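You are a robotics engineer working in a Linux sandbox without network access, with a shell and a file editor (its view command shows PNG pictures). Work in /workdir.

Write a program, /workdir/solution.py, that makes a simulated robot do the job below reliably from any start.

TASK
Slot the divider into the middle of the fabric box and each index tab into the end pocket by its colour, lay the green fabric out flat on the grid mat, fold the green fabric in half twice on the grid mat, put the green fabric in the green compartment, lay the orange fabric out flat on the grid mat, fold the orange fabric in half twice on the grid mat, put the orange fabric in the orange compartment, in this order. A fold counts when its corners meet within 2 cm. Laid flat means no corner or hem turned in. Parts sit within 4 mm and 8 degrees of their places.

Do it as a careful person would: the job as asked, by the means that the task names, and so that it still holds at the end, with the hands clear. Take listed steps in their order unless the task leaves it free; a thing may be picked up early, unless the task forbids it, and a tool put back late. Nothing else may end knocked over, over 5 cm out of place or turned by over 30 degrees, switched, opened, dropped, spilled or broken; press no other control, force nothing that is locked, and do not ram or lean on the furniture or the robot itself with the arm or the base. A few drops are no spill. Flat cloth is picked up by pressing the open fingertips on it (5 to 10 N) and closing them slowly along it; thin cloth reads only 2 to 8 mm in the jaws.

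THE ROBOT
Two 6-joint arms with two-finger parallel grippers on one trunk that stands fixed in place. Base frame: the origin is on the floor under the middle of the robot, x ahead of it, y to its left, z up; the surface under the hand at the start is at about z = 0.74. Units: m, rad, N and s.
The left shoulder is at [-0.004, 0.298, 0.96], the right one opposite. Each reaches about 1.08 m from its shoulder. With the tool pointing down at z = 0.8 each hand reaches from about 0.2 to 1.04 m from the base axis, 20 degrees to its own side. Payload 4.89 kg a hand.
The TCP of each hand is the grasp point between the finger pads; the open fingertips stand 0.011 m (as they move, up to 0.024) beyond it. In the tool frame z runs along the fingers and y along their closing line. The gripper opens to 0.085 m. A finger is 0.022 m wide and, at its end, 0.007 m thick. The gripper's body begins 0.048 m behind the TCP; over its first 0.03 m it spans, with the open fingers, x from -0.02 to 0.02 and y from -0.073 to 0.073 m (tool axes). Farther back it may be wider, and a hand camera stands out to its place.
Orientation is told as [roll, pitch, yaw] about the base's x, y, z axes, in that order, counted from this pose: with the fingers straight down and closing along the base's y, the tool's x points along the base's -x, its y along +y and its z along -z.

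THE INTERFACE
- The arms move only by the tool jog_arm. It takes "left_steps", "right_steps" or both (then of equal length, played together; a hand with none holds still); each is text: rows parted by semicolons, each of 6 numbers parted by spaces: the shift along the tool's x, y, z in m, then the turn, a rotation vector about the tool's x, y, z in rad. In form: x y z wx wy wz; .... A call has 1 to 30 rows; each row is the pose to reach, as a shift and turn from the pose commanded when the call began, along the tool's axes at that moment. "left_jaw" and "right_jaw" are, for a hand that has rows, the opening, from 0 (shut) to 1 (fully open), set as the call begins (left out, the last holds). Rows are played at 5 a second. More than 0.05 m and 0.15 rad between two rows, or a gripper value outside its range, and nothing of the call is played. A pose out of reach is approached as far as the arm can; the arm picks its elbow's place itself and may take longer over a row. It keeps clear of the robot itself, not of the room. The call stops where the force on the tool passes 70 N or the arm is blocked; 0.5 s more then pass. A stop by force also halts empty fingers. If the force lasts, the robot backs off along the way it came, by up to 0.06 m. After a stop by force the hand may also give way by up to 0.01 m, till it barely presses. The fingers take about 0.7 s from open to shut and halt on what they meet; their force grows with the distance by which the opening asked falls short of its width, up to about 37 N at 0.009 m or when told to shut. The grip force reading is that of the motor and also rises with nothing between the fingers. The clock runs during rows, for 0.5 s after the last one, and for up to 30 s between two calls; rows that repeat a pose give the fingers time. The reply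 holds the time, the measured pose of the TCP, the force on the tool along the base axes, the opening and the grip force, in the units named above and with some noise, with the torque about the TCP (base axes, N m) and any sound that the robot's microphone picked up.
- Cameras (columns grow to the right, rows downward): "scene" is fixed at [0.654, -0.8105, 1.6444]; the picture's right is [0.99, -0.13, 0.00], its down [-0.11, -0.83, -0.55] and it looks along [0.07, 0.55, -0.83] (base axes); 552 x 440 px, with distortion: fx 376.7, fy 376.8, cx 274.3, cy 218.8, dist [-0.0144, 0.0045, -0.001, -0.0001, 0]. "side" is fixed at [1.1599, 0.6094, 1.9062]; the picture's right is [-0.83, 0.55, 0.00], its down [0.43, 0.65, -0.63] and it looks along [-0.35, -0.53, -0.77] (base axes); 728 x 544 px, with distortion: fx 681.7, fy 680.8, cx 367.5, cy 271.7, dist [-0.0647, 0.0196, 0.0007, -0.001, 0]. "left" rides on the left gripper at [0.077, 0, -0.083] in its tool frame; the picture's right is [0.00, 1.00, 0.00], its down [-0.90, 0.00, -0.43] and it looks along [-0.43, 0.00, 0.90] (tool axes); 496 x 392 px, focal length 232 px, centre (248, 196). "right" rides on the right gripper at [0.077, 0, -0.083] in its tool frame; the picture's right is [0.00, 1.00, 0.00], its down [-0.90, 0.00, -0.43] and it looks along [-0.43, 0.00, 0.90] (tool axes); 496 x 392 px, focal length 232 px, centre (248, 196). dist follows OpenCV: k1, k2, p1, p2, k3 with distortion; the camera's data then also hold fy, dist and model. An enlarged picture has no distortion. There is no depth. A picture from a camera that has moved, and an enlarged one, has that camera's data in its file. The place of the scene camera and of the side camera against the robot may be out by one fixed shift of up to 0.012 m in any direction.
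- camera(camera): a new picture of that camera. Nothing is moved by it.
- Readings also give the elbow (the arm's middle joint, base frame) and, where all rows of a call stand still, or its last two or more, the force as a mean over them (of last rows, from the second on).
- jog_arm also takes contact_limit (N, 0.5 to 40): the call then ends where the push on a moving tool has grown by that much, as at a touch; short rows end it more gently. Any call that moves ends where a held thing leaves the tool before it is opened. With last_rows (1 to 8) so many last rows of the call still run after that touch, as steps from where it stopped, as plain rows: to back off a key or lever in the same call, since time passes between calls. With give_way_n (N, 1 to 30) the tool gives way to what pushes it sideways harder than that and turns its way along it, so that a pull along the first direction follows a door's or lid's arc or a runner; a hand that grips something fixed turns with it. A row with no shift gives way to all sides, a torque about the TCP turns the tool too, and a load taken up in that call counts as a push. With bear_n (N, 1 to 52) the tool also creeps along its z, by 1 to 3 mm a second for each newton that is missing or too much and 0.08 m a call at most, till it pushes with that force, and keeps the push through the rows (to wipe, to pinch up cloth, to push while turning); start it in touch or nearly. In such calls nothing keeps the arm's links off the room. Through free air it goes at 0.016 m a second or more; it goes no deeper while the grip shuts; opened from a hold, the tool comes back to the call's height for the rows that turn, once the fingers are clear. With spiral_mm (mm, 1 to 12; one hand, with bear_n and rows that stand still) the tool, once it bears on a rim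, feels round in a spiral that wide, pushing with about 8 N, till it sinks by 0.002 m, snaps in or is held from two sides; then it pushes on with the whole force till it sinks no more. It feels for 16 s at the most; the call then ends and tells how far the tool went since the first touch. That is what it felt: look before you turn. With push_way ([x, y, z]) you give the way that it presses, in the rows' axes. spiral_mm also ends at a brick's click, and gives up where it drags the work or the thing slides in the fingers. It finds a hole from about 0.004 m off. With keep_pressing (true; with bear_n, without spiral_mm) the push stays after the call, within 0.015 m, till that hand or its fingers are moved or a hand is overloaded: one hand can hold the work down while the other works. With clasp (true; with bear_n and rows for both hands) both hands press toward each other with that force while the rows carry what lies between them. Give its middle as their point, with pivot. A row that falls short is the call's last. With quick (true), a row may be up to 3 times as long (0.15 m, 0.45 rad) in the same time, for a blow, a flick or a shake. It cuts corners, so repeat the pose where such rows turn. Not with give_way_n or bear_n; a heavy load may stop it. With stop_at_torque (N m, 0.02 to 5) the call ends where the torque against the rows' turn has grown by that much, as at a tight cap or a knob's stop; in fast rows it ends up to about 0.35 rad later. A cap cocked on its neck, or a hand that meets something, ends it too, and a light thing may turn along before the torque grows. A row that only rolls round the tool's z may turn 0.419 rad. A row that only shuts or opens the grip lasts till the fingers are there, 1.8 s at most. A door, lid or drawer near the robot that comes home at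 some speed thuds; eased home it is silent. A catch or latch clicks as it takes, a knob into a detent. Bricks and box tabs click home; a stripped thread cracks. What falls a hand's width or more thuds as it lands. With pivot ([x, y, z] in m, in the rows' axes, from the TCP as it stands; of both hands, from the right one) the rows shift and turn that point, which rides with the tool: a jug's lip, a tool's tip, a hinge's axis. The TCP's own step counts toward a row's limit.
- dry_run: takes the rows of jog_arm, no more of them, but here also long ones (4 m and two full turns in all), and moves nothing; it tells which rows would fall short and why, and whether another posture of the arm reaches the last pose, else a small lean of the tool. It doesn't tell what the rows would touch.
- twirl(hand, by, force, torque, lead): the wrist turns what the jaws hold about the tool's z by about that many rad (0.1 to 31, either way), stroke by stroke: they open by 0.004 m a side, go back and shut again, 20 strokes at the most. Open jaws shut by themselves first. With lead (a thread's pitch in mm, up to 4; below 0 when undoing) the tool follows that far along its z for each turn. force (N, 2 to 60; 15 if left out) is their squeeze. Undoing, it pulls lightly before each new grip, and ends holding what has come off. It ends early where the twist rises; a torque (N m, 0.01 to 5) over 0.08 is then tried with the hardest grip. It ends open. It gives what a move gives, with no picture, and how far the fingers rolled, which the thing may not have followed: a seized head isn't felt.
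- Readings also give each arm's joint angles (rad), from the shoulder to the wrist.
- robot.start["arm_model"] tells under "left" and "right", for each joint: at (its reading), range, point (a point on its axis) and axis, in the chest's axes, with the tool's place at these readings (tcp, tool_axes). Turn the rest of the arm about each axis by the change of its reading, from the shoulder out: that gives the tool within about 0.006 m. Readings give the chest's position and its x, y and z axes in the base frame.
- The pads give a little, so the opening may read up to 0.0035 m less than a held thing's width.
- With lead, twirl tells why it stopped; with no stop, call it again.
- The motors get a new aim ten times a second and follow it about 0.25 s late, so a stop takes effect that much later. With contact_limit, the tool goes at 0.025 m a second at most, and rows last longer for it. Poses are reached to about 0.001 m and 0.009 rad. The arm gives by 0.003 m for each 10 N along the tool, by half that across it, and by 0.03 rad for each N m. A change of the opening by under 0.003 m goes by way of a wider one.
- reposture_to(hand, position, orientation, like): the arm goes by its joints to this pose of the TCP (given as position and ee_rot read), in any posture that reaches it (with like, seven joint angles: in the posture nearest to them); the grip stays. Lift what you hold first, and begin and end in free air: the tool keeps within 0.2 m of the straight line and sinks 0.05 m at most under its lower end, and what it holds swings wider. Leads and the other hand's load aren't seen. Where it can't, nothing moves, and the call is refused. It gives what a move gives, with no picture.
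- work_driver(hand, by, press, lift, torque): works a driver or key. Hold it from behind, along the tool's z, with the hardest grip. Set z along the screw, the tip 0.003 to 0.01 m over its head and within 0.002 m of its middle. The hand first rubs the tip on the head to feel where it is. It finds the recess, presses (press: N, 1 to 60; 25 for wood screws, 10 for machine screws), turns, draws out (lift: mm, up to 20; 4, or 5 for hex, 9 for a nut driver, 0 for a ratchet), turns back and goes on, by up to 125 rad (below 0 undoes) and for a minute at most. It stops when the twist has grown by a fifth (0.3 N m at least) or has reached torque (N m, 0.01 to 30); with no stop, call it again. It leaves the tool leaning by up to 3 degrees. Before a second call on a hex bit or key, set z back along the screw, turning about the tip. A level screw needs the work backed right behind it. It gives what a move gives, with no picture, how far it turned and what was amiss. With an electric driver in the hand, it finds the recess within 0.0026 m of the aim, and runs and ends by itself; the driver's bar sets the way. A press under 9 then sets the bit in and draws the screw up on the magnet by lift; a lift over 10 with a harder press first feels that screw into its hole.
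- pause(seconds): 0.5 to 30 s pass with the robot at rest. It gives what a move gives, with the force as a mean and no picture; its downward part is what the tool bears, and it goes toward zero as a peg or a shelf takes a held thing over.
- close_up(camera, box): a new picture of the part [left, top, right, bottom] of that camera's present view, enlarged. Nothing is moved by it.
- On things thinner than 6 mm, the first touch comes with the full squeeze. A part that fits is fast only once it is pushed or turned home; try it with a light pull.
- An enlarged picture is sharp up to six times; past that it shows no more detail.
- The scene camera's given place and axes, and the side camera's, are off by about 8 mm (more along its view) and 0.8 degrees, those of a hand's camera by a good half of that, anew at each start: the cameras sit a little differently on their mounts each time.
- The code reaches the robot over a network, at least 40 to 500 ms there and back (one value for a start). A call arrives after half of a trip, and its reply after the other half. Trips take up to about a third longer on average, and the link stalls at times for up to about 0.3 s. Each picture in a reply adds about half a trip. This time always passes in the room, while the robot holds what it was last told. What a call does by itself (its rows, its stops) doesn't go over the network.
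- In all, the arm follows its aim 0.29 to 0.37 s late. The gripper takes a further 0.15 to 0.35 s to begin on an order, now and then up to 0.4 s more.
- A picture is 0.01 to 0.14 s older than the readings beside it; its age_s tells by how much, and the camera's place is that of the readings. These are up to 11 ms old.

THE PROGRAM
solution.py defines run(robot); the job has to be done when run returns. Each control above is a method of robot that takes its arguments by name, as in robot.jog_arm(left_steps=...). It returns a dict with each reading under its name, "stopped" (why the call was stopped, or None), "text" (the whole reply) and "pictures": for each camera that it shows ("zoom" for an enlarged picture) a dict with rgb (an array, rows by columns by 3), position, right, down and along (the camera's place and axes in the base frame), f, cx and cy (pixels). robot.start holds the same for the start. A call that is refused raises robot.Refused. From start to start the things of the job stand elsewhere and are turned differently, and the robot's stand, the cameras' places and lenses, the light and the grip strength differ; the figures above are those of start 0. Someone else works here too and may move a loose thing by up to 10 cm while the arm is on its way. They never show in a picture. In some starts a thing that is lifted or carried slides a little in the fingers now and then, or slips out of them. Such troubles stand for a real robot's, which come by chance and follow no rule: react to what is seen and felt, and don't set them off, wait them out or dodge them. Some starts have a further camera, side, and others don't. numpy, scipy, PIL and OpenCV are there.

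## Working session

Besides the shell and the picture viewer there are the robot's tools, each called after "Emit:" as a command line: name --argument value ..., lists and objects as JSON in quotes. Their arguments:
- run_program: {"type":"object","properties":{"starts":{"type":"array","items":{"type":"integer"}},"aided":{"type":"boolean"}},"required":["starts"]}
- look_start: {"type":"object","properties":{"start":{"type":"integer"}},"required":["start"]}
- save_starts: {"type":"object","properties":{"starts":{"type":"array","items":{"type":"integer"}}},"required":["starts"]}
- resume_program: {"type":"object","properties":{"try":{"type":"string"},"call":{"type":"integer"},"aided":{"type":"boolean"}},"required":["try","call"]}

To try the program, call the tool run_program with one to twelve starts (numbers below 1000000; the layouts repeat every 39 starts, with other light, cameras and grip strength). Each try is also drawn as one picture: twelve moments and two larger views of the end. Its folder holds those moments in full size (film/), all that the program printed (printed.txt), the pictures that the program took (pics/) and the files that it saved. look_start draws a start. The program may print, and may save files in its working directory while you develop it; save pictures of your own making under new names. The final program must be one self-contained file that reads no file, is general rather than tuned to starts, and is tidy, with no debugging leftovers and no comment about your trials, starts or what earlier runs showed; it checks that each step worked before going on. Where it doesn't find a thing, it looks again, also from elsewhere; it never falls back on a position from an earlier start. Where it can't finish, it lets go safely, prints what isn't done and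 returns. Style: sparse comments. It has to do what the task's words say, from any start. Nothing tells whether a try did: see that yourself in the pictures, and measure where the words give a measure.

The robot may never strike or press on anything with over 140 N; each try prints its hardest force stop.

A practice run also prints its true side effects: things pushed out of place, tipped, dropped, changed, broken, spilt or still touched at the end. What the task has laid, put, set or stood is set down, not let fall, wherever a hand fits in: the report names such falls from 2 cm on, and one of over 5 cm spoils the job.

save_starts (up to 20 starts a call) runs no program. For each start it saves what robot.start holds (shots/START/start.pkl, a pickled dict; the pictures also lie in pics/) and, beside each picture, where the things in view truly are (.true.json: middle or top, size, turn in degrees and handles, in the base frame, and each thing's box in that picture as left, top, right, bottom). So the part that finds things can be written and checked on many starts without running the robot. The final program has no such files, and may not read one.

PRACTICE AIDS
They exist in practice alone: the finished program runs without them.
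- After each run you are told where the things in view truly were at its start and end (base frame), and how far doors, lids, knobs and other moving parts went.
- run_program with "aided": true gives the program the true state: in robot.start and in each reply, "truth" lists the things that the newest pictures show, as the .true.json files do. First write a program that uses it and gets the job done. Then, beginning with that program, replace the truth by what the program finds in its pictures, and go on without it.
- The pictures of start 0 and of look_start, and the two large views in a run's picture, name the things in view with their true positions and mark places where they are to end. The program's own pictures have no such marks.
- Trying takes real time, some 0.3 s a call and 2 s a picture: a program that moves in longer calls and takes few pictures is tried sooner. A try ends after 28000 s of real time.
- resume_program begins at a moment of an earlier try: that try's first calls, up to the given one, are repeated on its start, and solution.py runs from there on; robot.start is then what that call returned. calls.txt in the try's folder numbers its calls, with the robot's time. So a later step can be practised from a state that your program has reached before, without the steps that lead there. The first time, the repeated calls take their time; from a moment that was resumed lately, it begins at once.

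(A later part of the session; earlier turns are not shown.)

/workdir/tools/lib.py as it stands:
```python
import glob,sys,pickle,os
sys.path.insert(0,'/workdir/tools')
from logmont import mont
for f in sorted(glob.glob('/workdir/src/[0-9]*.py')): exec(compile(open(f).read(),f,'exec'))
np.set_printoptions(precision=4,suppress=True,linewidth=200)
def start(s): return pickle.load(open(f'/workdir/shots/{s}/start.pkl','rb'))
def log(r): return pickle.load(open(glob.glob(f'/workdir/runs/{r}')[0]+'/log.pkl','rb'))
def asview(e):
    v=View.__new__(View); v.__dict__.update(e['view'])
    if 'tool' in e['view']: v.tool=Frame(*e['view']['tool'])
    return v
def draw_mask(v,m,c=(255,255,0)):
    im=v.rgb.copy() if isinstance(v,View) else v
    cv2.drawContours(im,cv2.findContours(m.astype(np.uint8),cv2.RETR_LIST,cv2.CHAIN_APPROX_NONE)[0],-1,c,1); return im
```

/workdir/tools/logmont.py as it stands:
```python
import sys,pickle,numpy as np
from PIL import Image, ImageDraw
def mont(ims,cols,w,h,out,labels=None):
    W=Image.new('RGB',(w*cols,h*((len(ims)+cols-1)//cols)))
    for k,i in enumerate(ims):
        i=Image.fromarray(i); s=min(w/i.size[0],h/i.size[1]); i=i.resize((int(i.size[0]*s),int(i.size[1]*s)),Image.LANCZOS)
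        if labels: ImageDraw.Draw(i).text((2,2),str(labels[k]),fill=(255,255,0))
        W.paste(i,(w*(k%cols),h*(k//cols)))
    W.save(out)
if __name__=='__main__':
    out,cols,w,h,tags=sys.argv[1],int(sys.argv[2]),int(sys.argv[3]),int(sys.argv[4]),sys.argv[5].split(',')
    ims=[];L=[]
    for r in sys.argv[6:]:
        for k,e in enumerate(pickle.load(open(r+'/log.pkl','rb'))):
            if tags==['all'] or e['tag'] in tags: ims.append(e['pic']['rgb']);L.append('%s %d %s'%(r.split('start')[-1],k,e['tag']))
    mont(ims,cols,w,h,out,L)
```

Emit:
run_program --starts '[0,1,2,3,4,5,6,7,8,9,10,11]'

```text
start 0: the program ran to its end; ended at 90 s after 44 calls; force stops 0; side effects: none; picture: runs/008_start0/film.png
truly, at the start (base frame, m): divider middle [0.939, -0.334, 0.779], turned -118.0 degrees; green index tab middle [0.877, -0.357, 0.774], turned -118.0 degrees; orange index tab middle [0.924, -0.269, 0.774], turned -118.0 degrees; green fabric middle [0.62, -0.487, 0.755]; grid mat top [0.725, -0.226, 0.74], turned -99.0 degrees; green compartment top [0.719, 0.069, 0.746], turned -99.0 degrees; orange fabric middle [0.807, -0.548, 0.756]; orange compartment top [0.891, 0.042, 0.746], turned -99.0 degrees; fabric box middle [0.805, 0.055, 0.765], turned -99.0 degrees
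truly, at the end (base frame, m): divider middle [0.939, -0.334, 0.779], turned -118.0 degrees; green index tab middle [0.877, -0.357, 0.774], turned -118.0 degrees; orange index tab middle [0.924, -0.269, 0.774], turned -118.0 degrees; green fabric middle [0.713, -0.28, 0.749]; grid mat top [0.725, -0.226, 0.74], turned -99.0 degrees; green compartment top [0.719, 0.069, 0.746], turned -99.0 degrees; orange fabric middle [0.807, -0.548, 0.756]; orange compartment top [0.891, 0.042, 0.746], turned -99.0 degrees; divider block middle [0.92, -0.323, 0.75], turned -118.0 degrees; hat bobble middle [0.576, 0.332, 0.749], turned -99.0 degrees; doll bodice middle [0.655, 0.319, 0.758], turned -119.0 degrees; fabric box middle [0.805, 0.055, 0.765], turned -99.0 degrees; doll hat middle [0.743, 0.3, 0.748], turned -99.0 degrees; doll shoe middle [0.596, 0.419, 0.747], turned -129.0 degrees; striped doll stocking middle [0.677, 0.397, 0.758], turned -99.0 degrees

start 1: the program ran to its end; ended at 91 s after 57 calls; force stops 0; side effects: none; picture: runs/008_start1/film.png
truly, at the start (base frame, m): divider middle [0.97, -0.267, 0.779], turned -123.0 degrees; green index tab middle [0.906, -0.285, 0.774], turned -123.0 degrees; orange index tab middle [0.96, -0.201, 0.774], turned -123.0 degrees; green fabric middle [0.62, -0.487, 0.755]; grid mat top [0.725, -0.226, 0.74], turned -99.0 degrees; green compartment top [0.719, 0.069, 0.746], turned -99.0 degrees; orange fabric middle [0.807, -0.548, 0.756]; orange compartment top [0.891, 0.042, 0.746], turned -99.0 degrees; fabric box middle [0.805, 0.055, 0.765], turned -99.0 degrees; doll bodice middle [0.655, 0.319, 0.758], turned -119.0 degrees; hat bobble middle [0.576, 0.332, 0.749], turned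 -99.0 degrees; doll hat middle [0.743, 0.3, 0.748], turned -99.0 degrees
truly, at the end (base frame, m): divider middle [0.97, -0.267, 0.779], turned -123.0 degrees; green index tab middle [0.905, -0.285, 0.774], turned -123.0 degrees; orange index tab middle [0.96, -0.201, 0.774], turned -123.0 degrees; green fabric middle [0.749, -0.237, 0.744]; grid mat top [0.725, -0.226, 0.74], turned -99.0 degrees; green compartment top [0.719, 0.069, 0.746], turned -99.0 degrees; orange fabric middle [0.807, -0.548, 0.756]; orange compartment top [0.891, 0.042, 0.746], turned -99.0 degrees; hat bobble middle [0.576, 0.332, 0.749], turned -99.0 degrees; divider block middle [0.951, -0.255, 0.75], turned -123.0 degrees; doll bodice middle [0.655, 0.319, 0.758], turned -119.0 degrees; doll hat middle [0.743, 0.3, 0.748], turned -99.0 degrees; fabric box middle [0.805, 0.055, 0.765], turned -99.0 degrees; doll shoe middle [0.596, 0.419, 0.747], turned -129.0 degrees; striped doll stocking middle [0.677, 0.397, 0.758], turned -99.0 degrees

start 2: the program ran to its end; ended at 107 s after 62 calls; force stops 0; side effects: none; picture: runs/008_start2/film.png
truly, at the start (base frame, m): divider middle [1.008, -0.23, 0.779], turned -125.0 degrees; green index tab middle [0.943, -0.245, 0.774], turned -125.0 degrees; orange index tab middle [1.001, -0.164, 0.774], turned -125.0 degrees; green fabric middle [0.621, -0.487, 0.755]; grid mat top [0.725, -0.226, 0.74], turned -99.0 degrees; green compartment top [0.719, 0.069, 0.746], turned -99.0 degrees; orange fabric middle [0.807, -0.548, 0.756]; orange compartment top [0.891, 0.042, 0.746], turned -99.0 degrees; fabric box middle [0.805, 0.055, 0.765], turned -99.0 degrees; yellow doll t-shirt middle [0.694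, -0.855, 0.761]; doll bodice middle [0.655, 0.319, 0.758], turned -119.0 degrees
truly, at the end (base frame, m): divider middle [1.008, -0.23, 0.779], turned -125.0 degrees; green index tab middle [0.943, -0.245, 0.774], turned -125.0 degrees; orange index tab middle [1.001, -0.164, 0.774], turned -125.0 degrees; green fabric middle [0.709, -0.224, 0.744]; grid mat top [0.725, -0.226, 0.74], turned -99.0 degrees; green compartment top [0.719, 0.069, 0.746], turned -99.0 degrees; orange fabric middle [0.807, -0.548, 0.756]; orange compartment top [0.891, 0.042, 0.746], turned -99.0 degrees; hat bobble middle [0.576, 0.332, 0.749], turned -99.0 degrees; doll bodice middle [0.655, 0.319, 0.758], turned -119.0 degrees; divider block middle [0.99, -0.217, 0.75], turned -125.0 degrees; doll hat middle [0.743, 0.3, 0.748], turned -99.0 degrees; fabric box middle [0.805, 0.055, 0.765], turned -99.0 degrees; doll shoe middle [0.596, 0.419, 0.747], turned -129.0 degrees; striped doll stocking middle [0.677, 0.397, 0.758], turned -99.0 degrees

start 3: the program ran to its end; ended at 77 s after 44 calls; force stops 0; side effects: none; picture: runs/008_start3/film.png
truly, at the start (base frame, m): divider middle [1.013, -0.217, 0.779], turned -123.0 degrees; green index tab middle [0.949, -0.235, 0.774], turned -123.0 degrees; orange index tab middle [1.003, -0.151, 0.774], turned -123.0 degrees; green fabric middle [0.621, -0.487, 0.755]; grid mat top [0.725, -0.226, 0.74], turned -99.0 degrees; green compartment top [0.719, 0.069, 0.746], turned -99.0 degrees; orange fabric middle [0.807, -0.548, 0.756]; orange compartment top [0.891, 0.042, 0.746], turned -99.0 degrees; fabric box middle [0.805, 0.055, 0.765], turned -99.0 degrees; doll bodice middle [0.655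, 0.319, 0.758], turned -119.0 degrees; doll hat middle [0.743, 0.3, 0.748], turned -99.0 degrees; hat bobble middle [0.576, 0.332, 0.749], turned -99.0 degrees; striped doll stocking middle [0.677, 0.397, 0.758], turned -99.0 degrees; doll flounce middle [0.761, 0.383, 0.747], turned -99.0 degrees; doll shoe middle [0.596, 0.419, 0.747], turned -129.0 degrees
truly, at the end (base frame, m): divider middle [1.013, -0.217, 0.779], turned -123.0 degrees; green index tab middle [0.949, -0.235, 0.774], turned -123.0 degrees; orange index tab middle [1.003, -0.151, 0.774], turned -123.0 degrees; green fabric middle [0.732, -0.246, 0.744]; grid mat top [0.725, -0.226, 0.74], turned -99.0 degrees; green compartment top [0.719, 0.069, 0.746], turned -99.0 degrees; orange fabric middle [0.807, -0.548, 0.756]; orange compartment top [0.891, 0.042, 0.746], turned -99.0 degrees; hat bobble middle [0.576, 0.332, 0.749], turned -99.0 degrees; doll bodice middle [0.655, 0.319, 0.758], turned -119.0 degrees; divider block middle [0.995, -0.205, 0.75], turned -123.0 degrees; doll hat middle [0.743, 0.3, 0.748], turned -99.0 degrees; fabric box middle [0.805, 0.055, 0.765], turned -99.0 degrees; doll shoe middle [0.596, 0.419, 0.747], turned -129.0 degrees; striped doll stocking middle [0.677, 0.397, 0.758], turned -99.0 degrees

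start 4: the program ran to its end; ended at 107 s after 46 calls; force stops 0; side effects: none; picture: runs/008_start4/film.png
truly, at the start (base frame, m): divider middle [0.938, -0.302, 0.779], turned -98.0 degrees; green index tab middle [0.887, -0.345, 0.774], turned -98.0 degrees; orange index tab middle [0.901, -0.246, 0.774], turned -98.0 degrees; green fabric middle [0.621, -0.487, 0.755]; grid mat top [0.725, -0.226, 0.74], turned -99.0 degrees; green compartment top [0.719, 0.069, 0.746], turned -99.0 degrees; orange fabric middle [0.807, -0.548, 0.756]; orange compartment top [0.891, 0.042, 0.746], turned -99.0 degrees; fabric box middle [0.805, 0.055, 0.765], turned -99.0 degrees; doll bodice middle [0.655, 0.319, 0.758], turned -119.0 degrees; hat bobble middle [0.576, 0.332, 0.749], turned -99.0 degrees; doll hat middle [0.743, 0.3, 0.748], turned -99.0 degrees
truly, at the end (base frame, m): divider middle [0.938, -0.302, 0.779], turned -98.0 degrees; green index tab middle [0.889, -0.346, 0.774], turned -98.0 degrees; orange index tab middle [0.901, -0.246, 0.774], turned -98.0 degrees; green fabric middle [0.722, -0.252, 0.744]; grid mat top [0.725, -0.226, 0.74], turned -99.0 degrees; green compartment top [0.719, 0.069, 0.746], turned -99.0 degrees; orange fabric middle [0.807, -0.548, 0.756]; orange compartment top [0.891, 0.042, 0.746], turned -99.0 degrees; divider block middle [0.916, -0.299, 0.75], turned -98.0 degrees; hat bobble middle [0.576, 0.332, 0.749], turned -99.0 degrees; doll bodice middle [0.655, 0.319, 0.758], turned -119.0 degrees; doll hat middle [0.743, 0.3, 0.748], turned -99.0 degrees; fabric box middle [0.805, 0.055, 0.765], turned -99.0 degrees; doll shoe middle [0.596, 0.419, 0.747], turned -129.0 degrees;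 striped doll stocking middle [0.677, 0.397, 0.758], turned -99.0 degrees

start 5: the program ran to its end; ended at 65 s after 35 calls; force stops 0; side effects: none; picture: runs/008_start5/film.png
truly, at the start (base frame, m): divider middle [0.961, -0.268, 0.779], turned -131.0 degrees; green index tab middle [0.895, -0.277, 0.774], turned -131.0 degrees; orange index tab middle [0.961, -0.201, 0.774], turned -131.0 degrees; green fabric middle [0.621, -0.487, 0.755]; grid mat top [0.725, -0.226, 0.74], turned -99.0 degrees; green compartment top [0.719, 0.069, 0.746], turned -99.0 degrees; orange fabric middle [0.807, -0.548, 0.756]; orange compartment top [0.891, 0.042, 0.746], turned -99.0 degrees; fabric box middle [0.805, 0.055, 0.765], turned -99.0 degrees
truly, at the end (base frame, m): divider middle [0.961, -0.268, 0.779], turned -131.0 degrees; green index tab middle [0.895, -0.277, 0.774], turned -131.0 degrees; orange index tab middle [0.961, -0.201, 0.774], turned -131.0 degrees; green fabric middle [0.708, -0.276, 0.746]; grid mat top [0.725, -0.226, 0.74], turned -99.0 degrees; green compartment top [0.719, 0.069, 0.746], turned -99.0 degrees; orange fabric middle [0.807, -0.548, 0.756]; orange compartment top [0.891, 0.042, 0.746], turned -99.0 degrees; divider block middle [0.945, -0.254, 0.75], turned -131.0 degrees; hat bobble middle [0.576, 0.332, 0.749], turned -99.0 degrees; doll bodice middle [0.655, 0.319, 0.758], turned -119.0 degrees; doll hat middle [0.743, 0.3, 0.748], turned -99.0 degrees; fabric box middle [0.805, 0.055, 0.765], turned -99.0 degrees; doll shoe middle [0.596, 0.419, 0.747], turned -129.0 degrees; striped doll stocking middle [0.677, 0.397, 0.758], turned -99.0 degrees

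start 6: the program ran to its end; ended at 85 s after 44 calls; force stops 0; side effects: none; picture: runs/008_start6/film.png
truly, at the start (base frame, m): divider middle [0.964, -0.304, 0.779], turned -101.0 degrees; green index tab middle [0.912, -0.344, 0.774], turned -101.0 degrees; orange index tab middle [0.93, -0.246, 0.774], turned -101.0 degrees; green fabric middle [0.621, -0.487, 0.755]; grid mat top [0.725, -0.226, 0.74], turned -99.0 degrees; green compartment top [0.719, 0.069, 0.746], turned -99.0 degrees; orange fabric middle [0.807, -0.548, 0.756]; orange compartment top [0.891, 0.042, 0.746], turned -99.0 degrees; fabric box middle [0.805, 0.055, 0.765], turned -99.0 degrees
truly, at the end (base frame, m): divider middle [0.964, -0.304, 0.779], turned -101.0 degrees; green index tab middle [0.912, -0.344, 0.774], turned -101.0 degrees; orange index tab middle [0.93, -0.246, 0.774], turned -101.0 degrees; green fabric middle [0.74, -0.253, 0.745]; grid mat top [0.725, -0.226, 0.74], turned -99.0 degrees; green compartment top [0.719, 0.069, 0.746], turned -99.0 degrees; orange fabric middle [0.807, -0.548, 0.756]; orange compartment top [0.891, 0.042, 0.746], turned -99.0 degrees; divider block middle [0.942, -0.299, 0.75], turned -101.0 degrees; hat bobble middle [0.576, 0.332, 0.749], turned -99.0 degrees; doll bodice middle [0.655, 0.319, 0.758], turned -119.0 degrees; doll hat middle [0.743, 0.3, 0.748], turned -99.0 degrees; fabric box middle [0.805, 0.055, 0.765], turned -99.0 degrees; doll shoe middle [0.596, 0.419, 0.747], turned -129.0 degrees; striped doll stocking middle [0.677, 0.397, 0.758], turned -99.0 degrees

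start 7: the program ran to its end; ended at 85 s after 46 calls; force stops 0; side effects: none; picture: runs/008_start7/film.png
truly, at the start (base frame, m): divider middle [0.964, -0.301, 0.779], turned -93.0 degrees; green index tab middle [0.918, -0.349, 0.774], turned -93.0 degrees; orange index tab middle [0.922, -0.249, 0.774], turned -93.0 degrees; green fabric middle [0.621, -0.487, 0.755]; grid mat top [0.725, -0.226, 0.74], turned -99.0 degrees; green compartment top [0.719, 0.069, 0.746], turned -99.0 degrees; orange fabric middle [0.807, -0.548, 0.756]; orange compartment top [0.891, 0.042, 0.746], turned -99.0 degrees; fabric box middle [0.805, 0.055, 0.765], turned -99.0 degrees; doll bodice middle [0.655, 0.319, 0.758], turned -119.0 degrees; hat bobble middle [0.576, 0.332, 0.749], turned -99.0 degrees
truly, at the end (base frame, m): divider middle [0.964, -0.301, 0.779], turned -93.0 degrees; green index tab middle [0.918, -0.349, 0.774], turned -93.0 degrees; orange index tab middle [0.922, -0.249, 0.774], turned -93.0 degrees; green fabric middle [0.742, -0.25, 0.744]; grid mat top [0.725, -0.226, 0.74], turned -99.0 degrees; green compartment top [0.719, 0.069, 0.746], turned -99.0 degrees; orange fabric middle [0.807, -0.548, 0.756]; orange compartment top [0.891, 0.042, 0.746], turned -99.0 degrees; divider block middle [0.942, -0.3, 0.75], turned -93.0 degrees; hat bobble middle [0.576, 0.332, 0.749], turned -99.0 degrees; doll bodice middle [0.655, 0.319, 0.758], turned -119.0 degrees; doll hat middle [0.743, 0.3, 0.748], turned -99.0 degrees; fabric box middle [0.805, 0.055, 0.765], turned -99.0 degrees; doll shoe middle [0.596, 0.419, 0.747], turned -129.0 degrees; striped doll stocking middle [0.677, 0.397, 0.758], turned -99.0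 degrees

start 8: the program ran to its end; ended at 118 s after 62 calls; force stops 0; side effects: none; picture: runs/008_start8/film.png
truly, at the start (base frame, m): divider middle [0.99, -0.238, 0.779], turned -91.0 degrees; green index tab middle [0.946, -0.287, 0.774], turned -91.0 degrees; orange index tab middle [0.947, -0.187, 0.774], turned -91.0 degrees; green fabric middle [0.621, -0.487, 0.755]; grid mat top [0.725, -0.226, 0.74], turned -99.0 degrees; green compartment top [0.719, 0.069, 0.746], turned -99.0 degrees; orange fabric middle [0.807, -0.548, 0.756]; orange compartment top [0.891, 0.042, 0.746], turned -99.0 degrees; fabric box middle [0.805, 0.055, 0.765], turned -99.0 degrees; doll bodice middle [0.655, 0.319, 0.758], turned -119.0 degrees; doll hat middle [0.743, 0.3, 0.748], turned -99.0 degrees; hat bobble middle [0.576, 0.332, 0.749], turned -99.0 degrees; striped doll stocking middle [0.677, 0.397, 0.758], turned -99.0 degrees
truly, at the end (base frame, m): divider middle [0.99, -0.238, 0.779], turned -91.0 degrees; green index tab middle [0.946, -0.287, 0.774], turned -91.0 degrees; orange index tab middle [0.947, -0.187, 0.774], turned -91.0 degrees; green fabric middle [0.697, -0.247, 0.745]; grid mat top [0.725, -0.226, 0.74], turned -99.0 degrees; green compartment top [0.719, 0.069, 0.746], turned -99.0 degrees; orange fabric middle [0.807, -0.548, 0.756]; orange compartment top [0.891, 0.042, 0.746], turned -99.0 degrees; hat bobble middle [0.576, 0.332, 0.749], turned -99.0 degrees; divider block middle [0.968, -0.238, 0.75], turned -91.0 degrees; doll bodice middle [0.655, 0.319, 0.758], turned -119.0 degrees; doll hat middle [0.743, 0.3, 0.748], turned -99.0 degrees; fabric box middle [0.805, 0.055, 0.765], turned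 -99.0 degrees; doll shoe middle [0.596, 0.419, 0.747], turned -129.0 degrees; striped doll stocking middle [0.677, 0.397, 0.758], turned -99.0 degrees

start 9: the program ran to its end; ended at 97 s after 54 calls; force stops 0; side effects: none; picture: runs/008_start9/film.png
truly, at the start (base frame, m): divider middle [0.961, -0.227, 0.779], turned -111.0 degrees; green index tab middle [0.902, -0.258, 0.774], turned -111.0 degrees; orange index tab middle [0.938, -0.165, 0.774], turned -111.0 degrees; green fabric middle [0.621, -0.487, 0.755]; grid mat top [0.725, -0.226, 0.74], turned -99.0 degrees; green compartment top [0.719, 0.069, 0.746], turned -99.0 degrees; orange fabric middle [0.807, -0.548, 0.756]; orange compartment top [0.891, 0.042, 0.746], turned -99.0 degrees; fabric box middle [0.805, 0.055, 0.765], turned -99.0 degrees; doll bodice middle [0.655, 0.319, 0.758], turned -119.0 degrees; doll hat middle [0.743, 0.3, 0.748], turned -99.0 degrees; hat bobble middle [0.576, 0.332, 0.749], turned -99.0 degrees; striped doll stocking middle [0.677, 0.397, 0.758], turned -99.0 degrees; doll flounce middle [0.761, 0.383, 0.747], turned -99.0 degrees; doll shoe middle [0.596, 0.419, 0.747], turned -129.0 degrees
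truly, at the end (base frame, m): divider middle [0.961, -0.227, 0.779], turned -111.0 degrees; green index tab middle [0.902, -0.258, 0.774], turned -111.0 degrees; orange index tab middle [0.938, -0.165, 0.774], turned -111.0 degrees; green fabric middle [0.689, -0.274, 0.748]; grid mat top [0.725, -0.226, 0.74], turned -99.0 degrees; green compartment top [0.719, 0.069, 0.746], turned -99.0 degrees; orange fabric middle [0.807, -0.548, 0.756]; orange compartment top [0.891, 0.042, 0.746], turned -99.0 degrees; divider block middle [0.941, -0.219, 0.75], turned -111.0 degrees; hat bobble middle [0.576, 0.332, 0.749], turned -99.0 degrees; doll bodice middle [0.655, 0.319, 0.758], turned -119.0 degrees; doll hat middle [0.743, 0.3, 0.748], turned -99.0 degrees; fabric box middle [0.805, 0.055, 0.765], turned -99.0 degrees; doll shoe middle [0.596, 0.419, 0.747], turned -129.0 degrees; striped doll stocking middle [0.677, 0.397, 0.758], turned -99.0 degrees

start 10: the program ran to its end; ended at 121 s after 73 calls; force stops 0; side effects: none; picture: runs/008_start10/film.png
truly, at the start (base frame, m): divider middle [0.974, -0.216, 0.779], turned -102.0 degrees; green index tab middle [0.921, -0.256, 0.774], turned -102.0 degrees; orange index tab middle [0.941, -0.158, 0.774], turned -102.0 degrees; green fabric middle [0.62, -0.487, 0.755]; grid mat top [0.725, -0.226, 0.74], turned -99.0 degrees; green compartment top [0.719, 0.069, 0.746], turned -99.0 degrees; orange fabric middle [0.807, -0.548, 0.756]; orange compartment top [0.891, 0.042, 0.746], turned -99.0 degrees; doll head middle [0.611, 0.523, 0.756], turned -69.0 degrees; doll shoe middle [0.596, 0.419, 0.747], turned -129.0 degrees; hat bobble middle [0.576, 0.332, 0.749], turned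 -99.0 degrees; doll shoe middle [0.629, 0.628, 0.747], turned -74.0 degrees; striped doll stocking middle [0.677, 0.397, 0.758], turned -99.0 degrees; doll bodice middle [0.655, 0.319, 0.758], turned -119.0 degrees; doll plinth middle [0.735, 0.504, 0.783], turned -99.0 degrees; striped doll stocking middle [0.713, 0.624, 0.758], turned -99.0 degrees
truly, at the end (base frame, m): divider middle [0.974, -0.216, 0.779], turned -102.0 degrees; green index tab middle [0.921, -0.256, 0.774], turned -102.0 degrees; orange index tab middle [0.941, -0.158, 0.774], turned -102.0 degrees; green fabric middle [0.725, -0.271, 0.747]; grid mat top [0.725, -0.226, 0.74], turned -99.0 degrees; green compartment top [0.719, 0.069, 0.746], turned -99.0 degrees; orange fabric middle [0.807, -0.548, 0.756]; orange compartment top [0.891, 0.042, 0.746], turned -99.0 degrees; hat bobble middle [0.576, 0.332, 0.749], turned -99.0 degrees; divider block middle [0.953, -0.212, 0.75], turned -102.0 degrees; doll bodice middle [0.655, 0.319, 0.758], turned -119.0 degrees; doll hat middle [0.743, 0.3, 0.748], turned -99.0 degrees; fabric box middle [0.805, 0.055, 0.765], turned -99.0 degrees; doll shoe middle [0.596, 0.419, 0.747], turned -129.0 degrees; striped doll stocking middle [0.677, 0.397, 0.758], turned -99.0 degrees

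start 11: the program ran to its end; ended at 113 s after 62 calls; force stops 0; side effects: none; picture: runs/008_start11/film.png
truly, at the start (base frame, m): divider middle [0.984, -0.234, 0.779], turned -124.0 degrees; green index tab middle [0.92, -0.252, 0.774], turned -124.0 degrees; orange index tab middle [0.976, -0.168, 0.774], turned -124.0 degrees; green fabric middle [0.62, -0.487, 0.755]; grid mat top [0.725, -0.226, 0.74], turned -99.0 degrees; green compartment top [0.719, 0.069, 0.746], turned -99.0 degrees; orange fabric middle [0.807, -0.548, 0.756]; orange compartment top [0.891, 0.042, 0.746], turned -99.0 degrees; fabric box middle [0.805, 0.055, 0.765], turned -99.0 degrees; doll bodice middle [0.655, 0.319, 0.758], turned -119.0 degrees; hat bobble middle [0.576, 0.332, 0.749], turned -99.0 degrees; doll hat middle [0.743, 0.3, 0.748], turned -99.0 degrees
truly, at the end (base frame, m): divider middle [0.984, -0.234, 0.779], turned -124.0 degrees; green index tab middle [0.92, -0.252, 0.774], turned -124.0 degrees; orange index tab middle [0.976, -0.168, 0.774], turned -124.0 degrees; green fabric middle [0.713, -0.289, 0.747]; grid mat top [0.725, -0.226, 0.74], turned -99.0 degrees; green compartment top [0.719, 0.069, 0.746], turned -99.0 degrees; orange fabric middle [0.807, -0.548, 0.756]; orange compartment top [0.891, 0.042, 0.746], turned -99.0 degrees; hat bobble middle [0.576, 0.332, 0.749], turned -99.0 degrees; divider block middle [0.966, -0.222, 0.75], turned -124.0 degrees; doll bodice middle [0.655, 0.319, 0.758], turned -119.0 degrees; doll hat middle [0.743, 0.3, 0.748], turned -99.0 degrees; fabric box middle [0.805, 0.055, 0.765], turned -99.0 degrees; doll shoe middle [0.596, 0.419, 0.747], turned -129.0 degrees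; striped doll stocking middle [0.677, 0.397, 0.758], turned -99.0 degrees
```

```bash
cd /workdir && for s in 0 1 2 3 4 5 6 7 8 9 10 11; do echo == $s $(grep -E ' up |held|OFF|missed|Error' runs/008_start$s/notes.txt | sed -E 's/^\[[0-9 ]+\]//; s/right \[[-0-9., ]+\] \[[-0-9., ]+\] F \[[-0-9., ]+\]//; s/None//' | cut -c1-100); done; python3 tools/logmont.py view/a.png 8 245 200 Atop,Aside runs/008_start{0,1,2,3,4,5,6,7,8,9,10,11};  python3 tools/logmont.py view/b.png 6 320 250 flat runs/008_start{0,1,2,3,4,5,6,7,8,9,10,11}
```

```text
== 0 OFF right 0.0061 0.003 time: 8.0 left_position: [0.5009, 0.1218, 1.0498] left_ee_rot: [0.0, 0.0, 0 up w 0.0016 36.7 up w 0.0014 36.6 held w 0.0014 36.8 up w 0.0003 29.9 missed
== 1 up w 0.0014 37.2 up w 0.0011 37.9 held w 0.0011 37.9 up w 0.0014 37.9 held w 0.0014 37.8
== 2 up w 0.0019 28.6 up w 0.0015 29.0 held w 0.0015 29.0 up w 0.0017 11.9 held w 0.0017 11.8 up w 0.0002 23.0 missed
== 3 up w 0.0017 30.5 up w 0.0016 30.5 held w 0.0016 30.6 up w 0.0 25.2 missed
== 4 up w 0.0019 8.2 OFF right 0.0128 0.003 stopped in row 2 (right hand): the held thing left the tool; the commanded p up w 0.0001 16.4 stopped in row 2 (right hand): the held thing left the tool; the commanded pose i missed up w 0.0014 7.3 held w 0.0014 7.6
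== 5 up w 0.0015 37.7 up w 0.0002 38.0 missed OFF right 0.0125 0.019 time: 56.8 left_position: [0.4989, 0.1206, 1.0507] left_ee_rot: [0.0, 0.0, up w 0.0 30.7 missed
== 6 up w 0.0022 4.2 up w 0.0018 40.6 held w 0.0018 41.1 up w 0.0 30.6 missed
== 7 up w 0.0018 31.8 up w 0.0017 32.0 held w 0.0017 32.1 up w 0.0003 25.6 missed
== 8 up w 0.0018 5.5 up w 0.0018 34.2 held w 0.0018 33.6 up w 0.0 31.5 missed up w 0.0018 33.7 held w 0.0018 34.1
== 9 up w 0.0014 32.4 up w 0.0017 31.8 held w 0.0017 31.9 up w 0.0027 7.3 held w 0.0027 7.4
== 10 up w 0.0015 37.3 up w 0.0019 11.0 held w 0.0019 11.0 up w 0.0019 34.3 held w 0.0019 34.5 up w 0.0017 37.6 held w 0.0017 37.5
== 11 up w 0.0017 38.6 up w 0.002 39.3 held w 0.002 38.9 up w 0.0019 9.7 held w 0.0019 9.8 up w 0.0 30.4 missed
```

View /workdir/view/a.png

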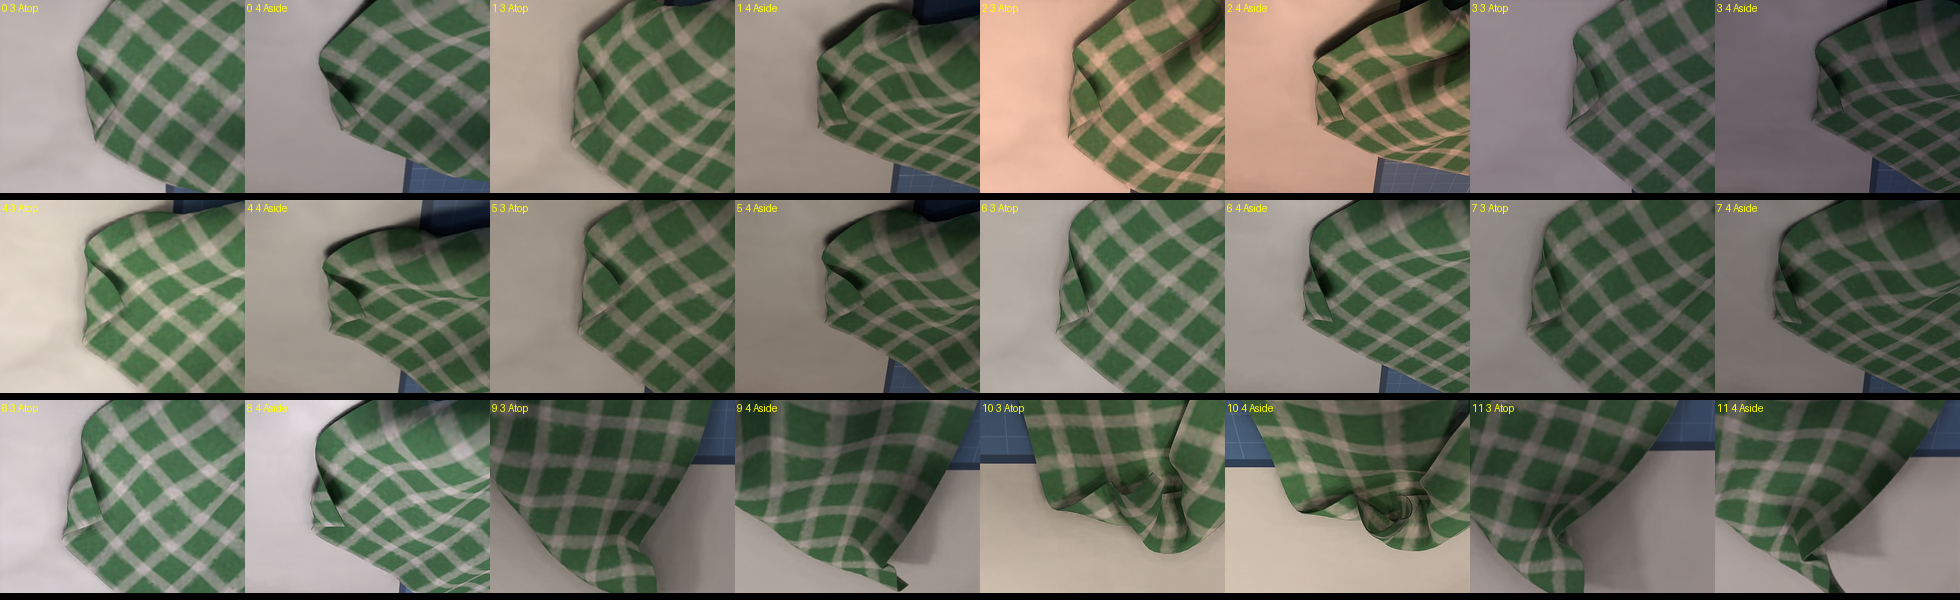

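View /workdir/view/b.png

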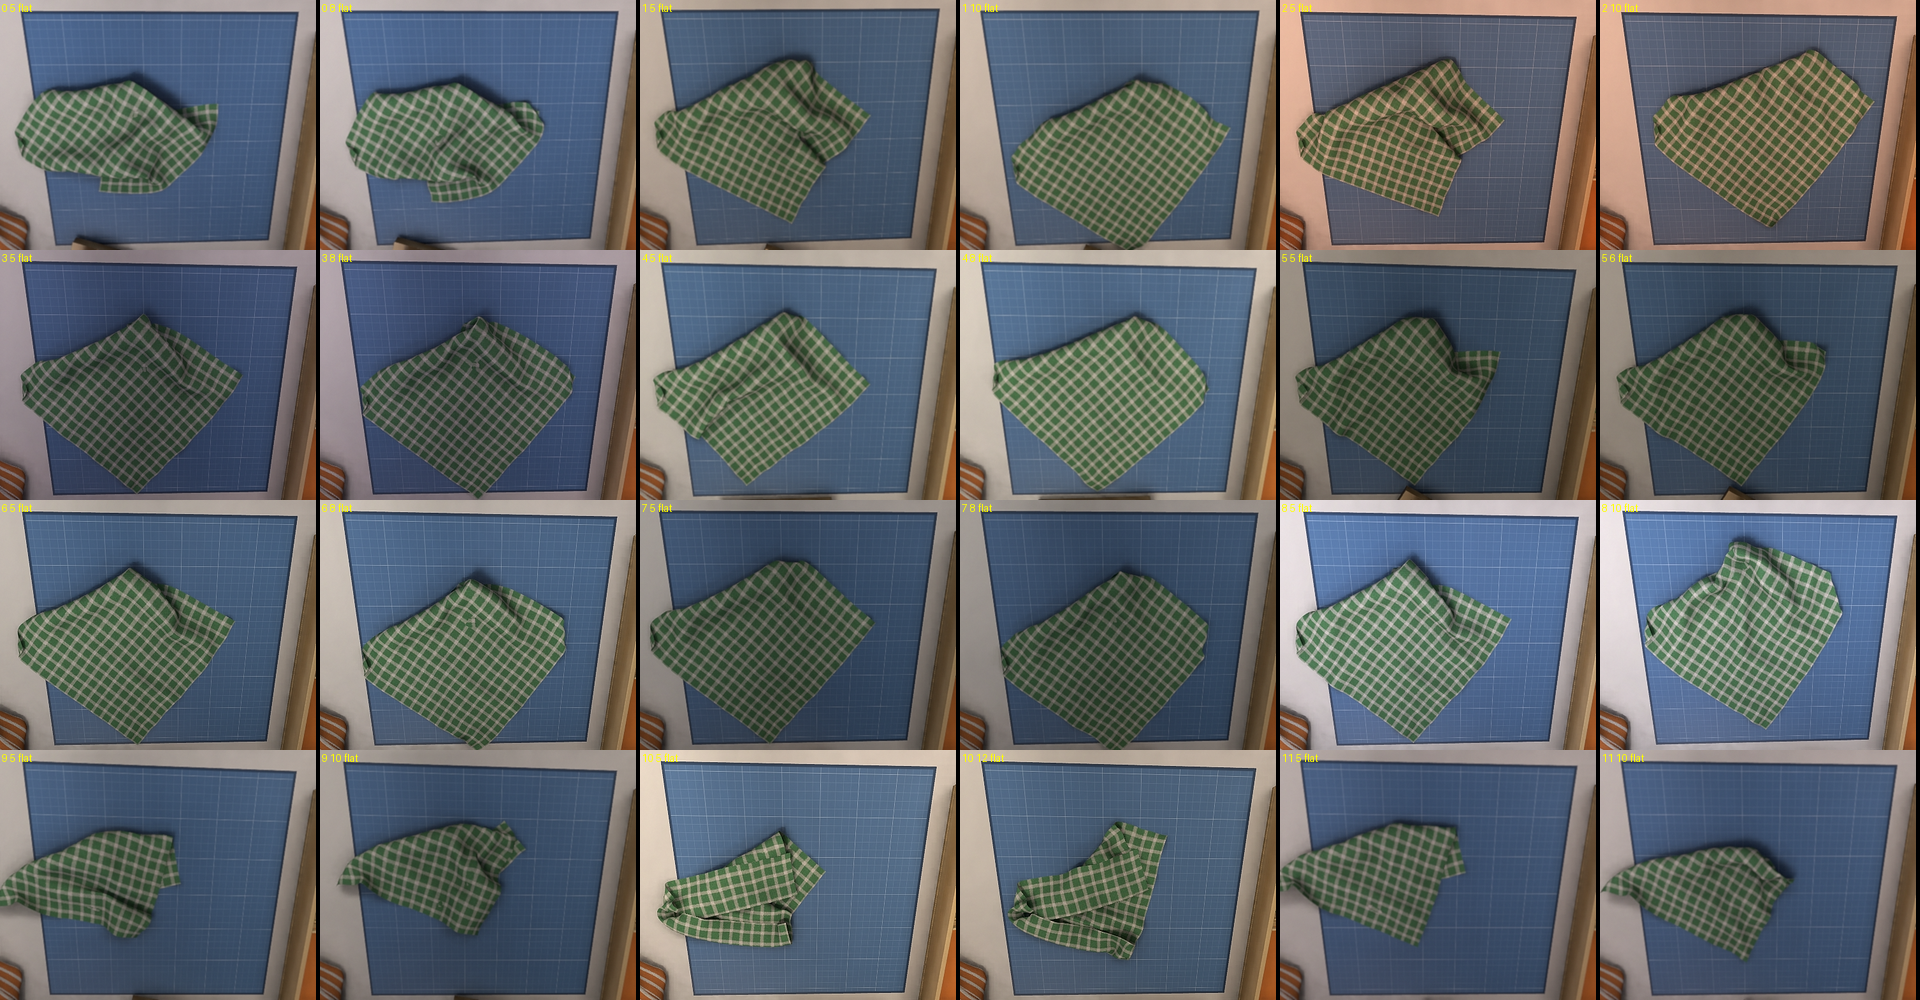

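```bash
cd /workdir && python3 tools/logmont.py view/a.png 8 245 200 Btop,Bside runs/008_start{0,1,2,3,4,5,6,7,8,9,10,11}; python3 - <<'E'
import sys; sys.path.insert(0,'/workdir/tools')
from lib import *
ims=[]
for s,k in((1,3),(1,4),(7,3),(7,4),(4,3),(4,4)):
    ims.append(log(f'008_start{s}')[k]['pic']['rgb'])
mont(ims,3,600,480,'view/b.png')
E
```

```text
(no output)
```

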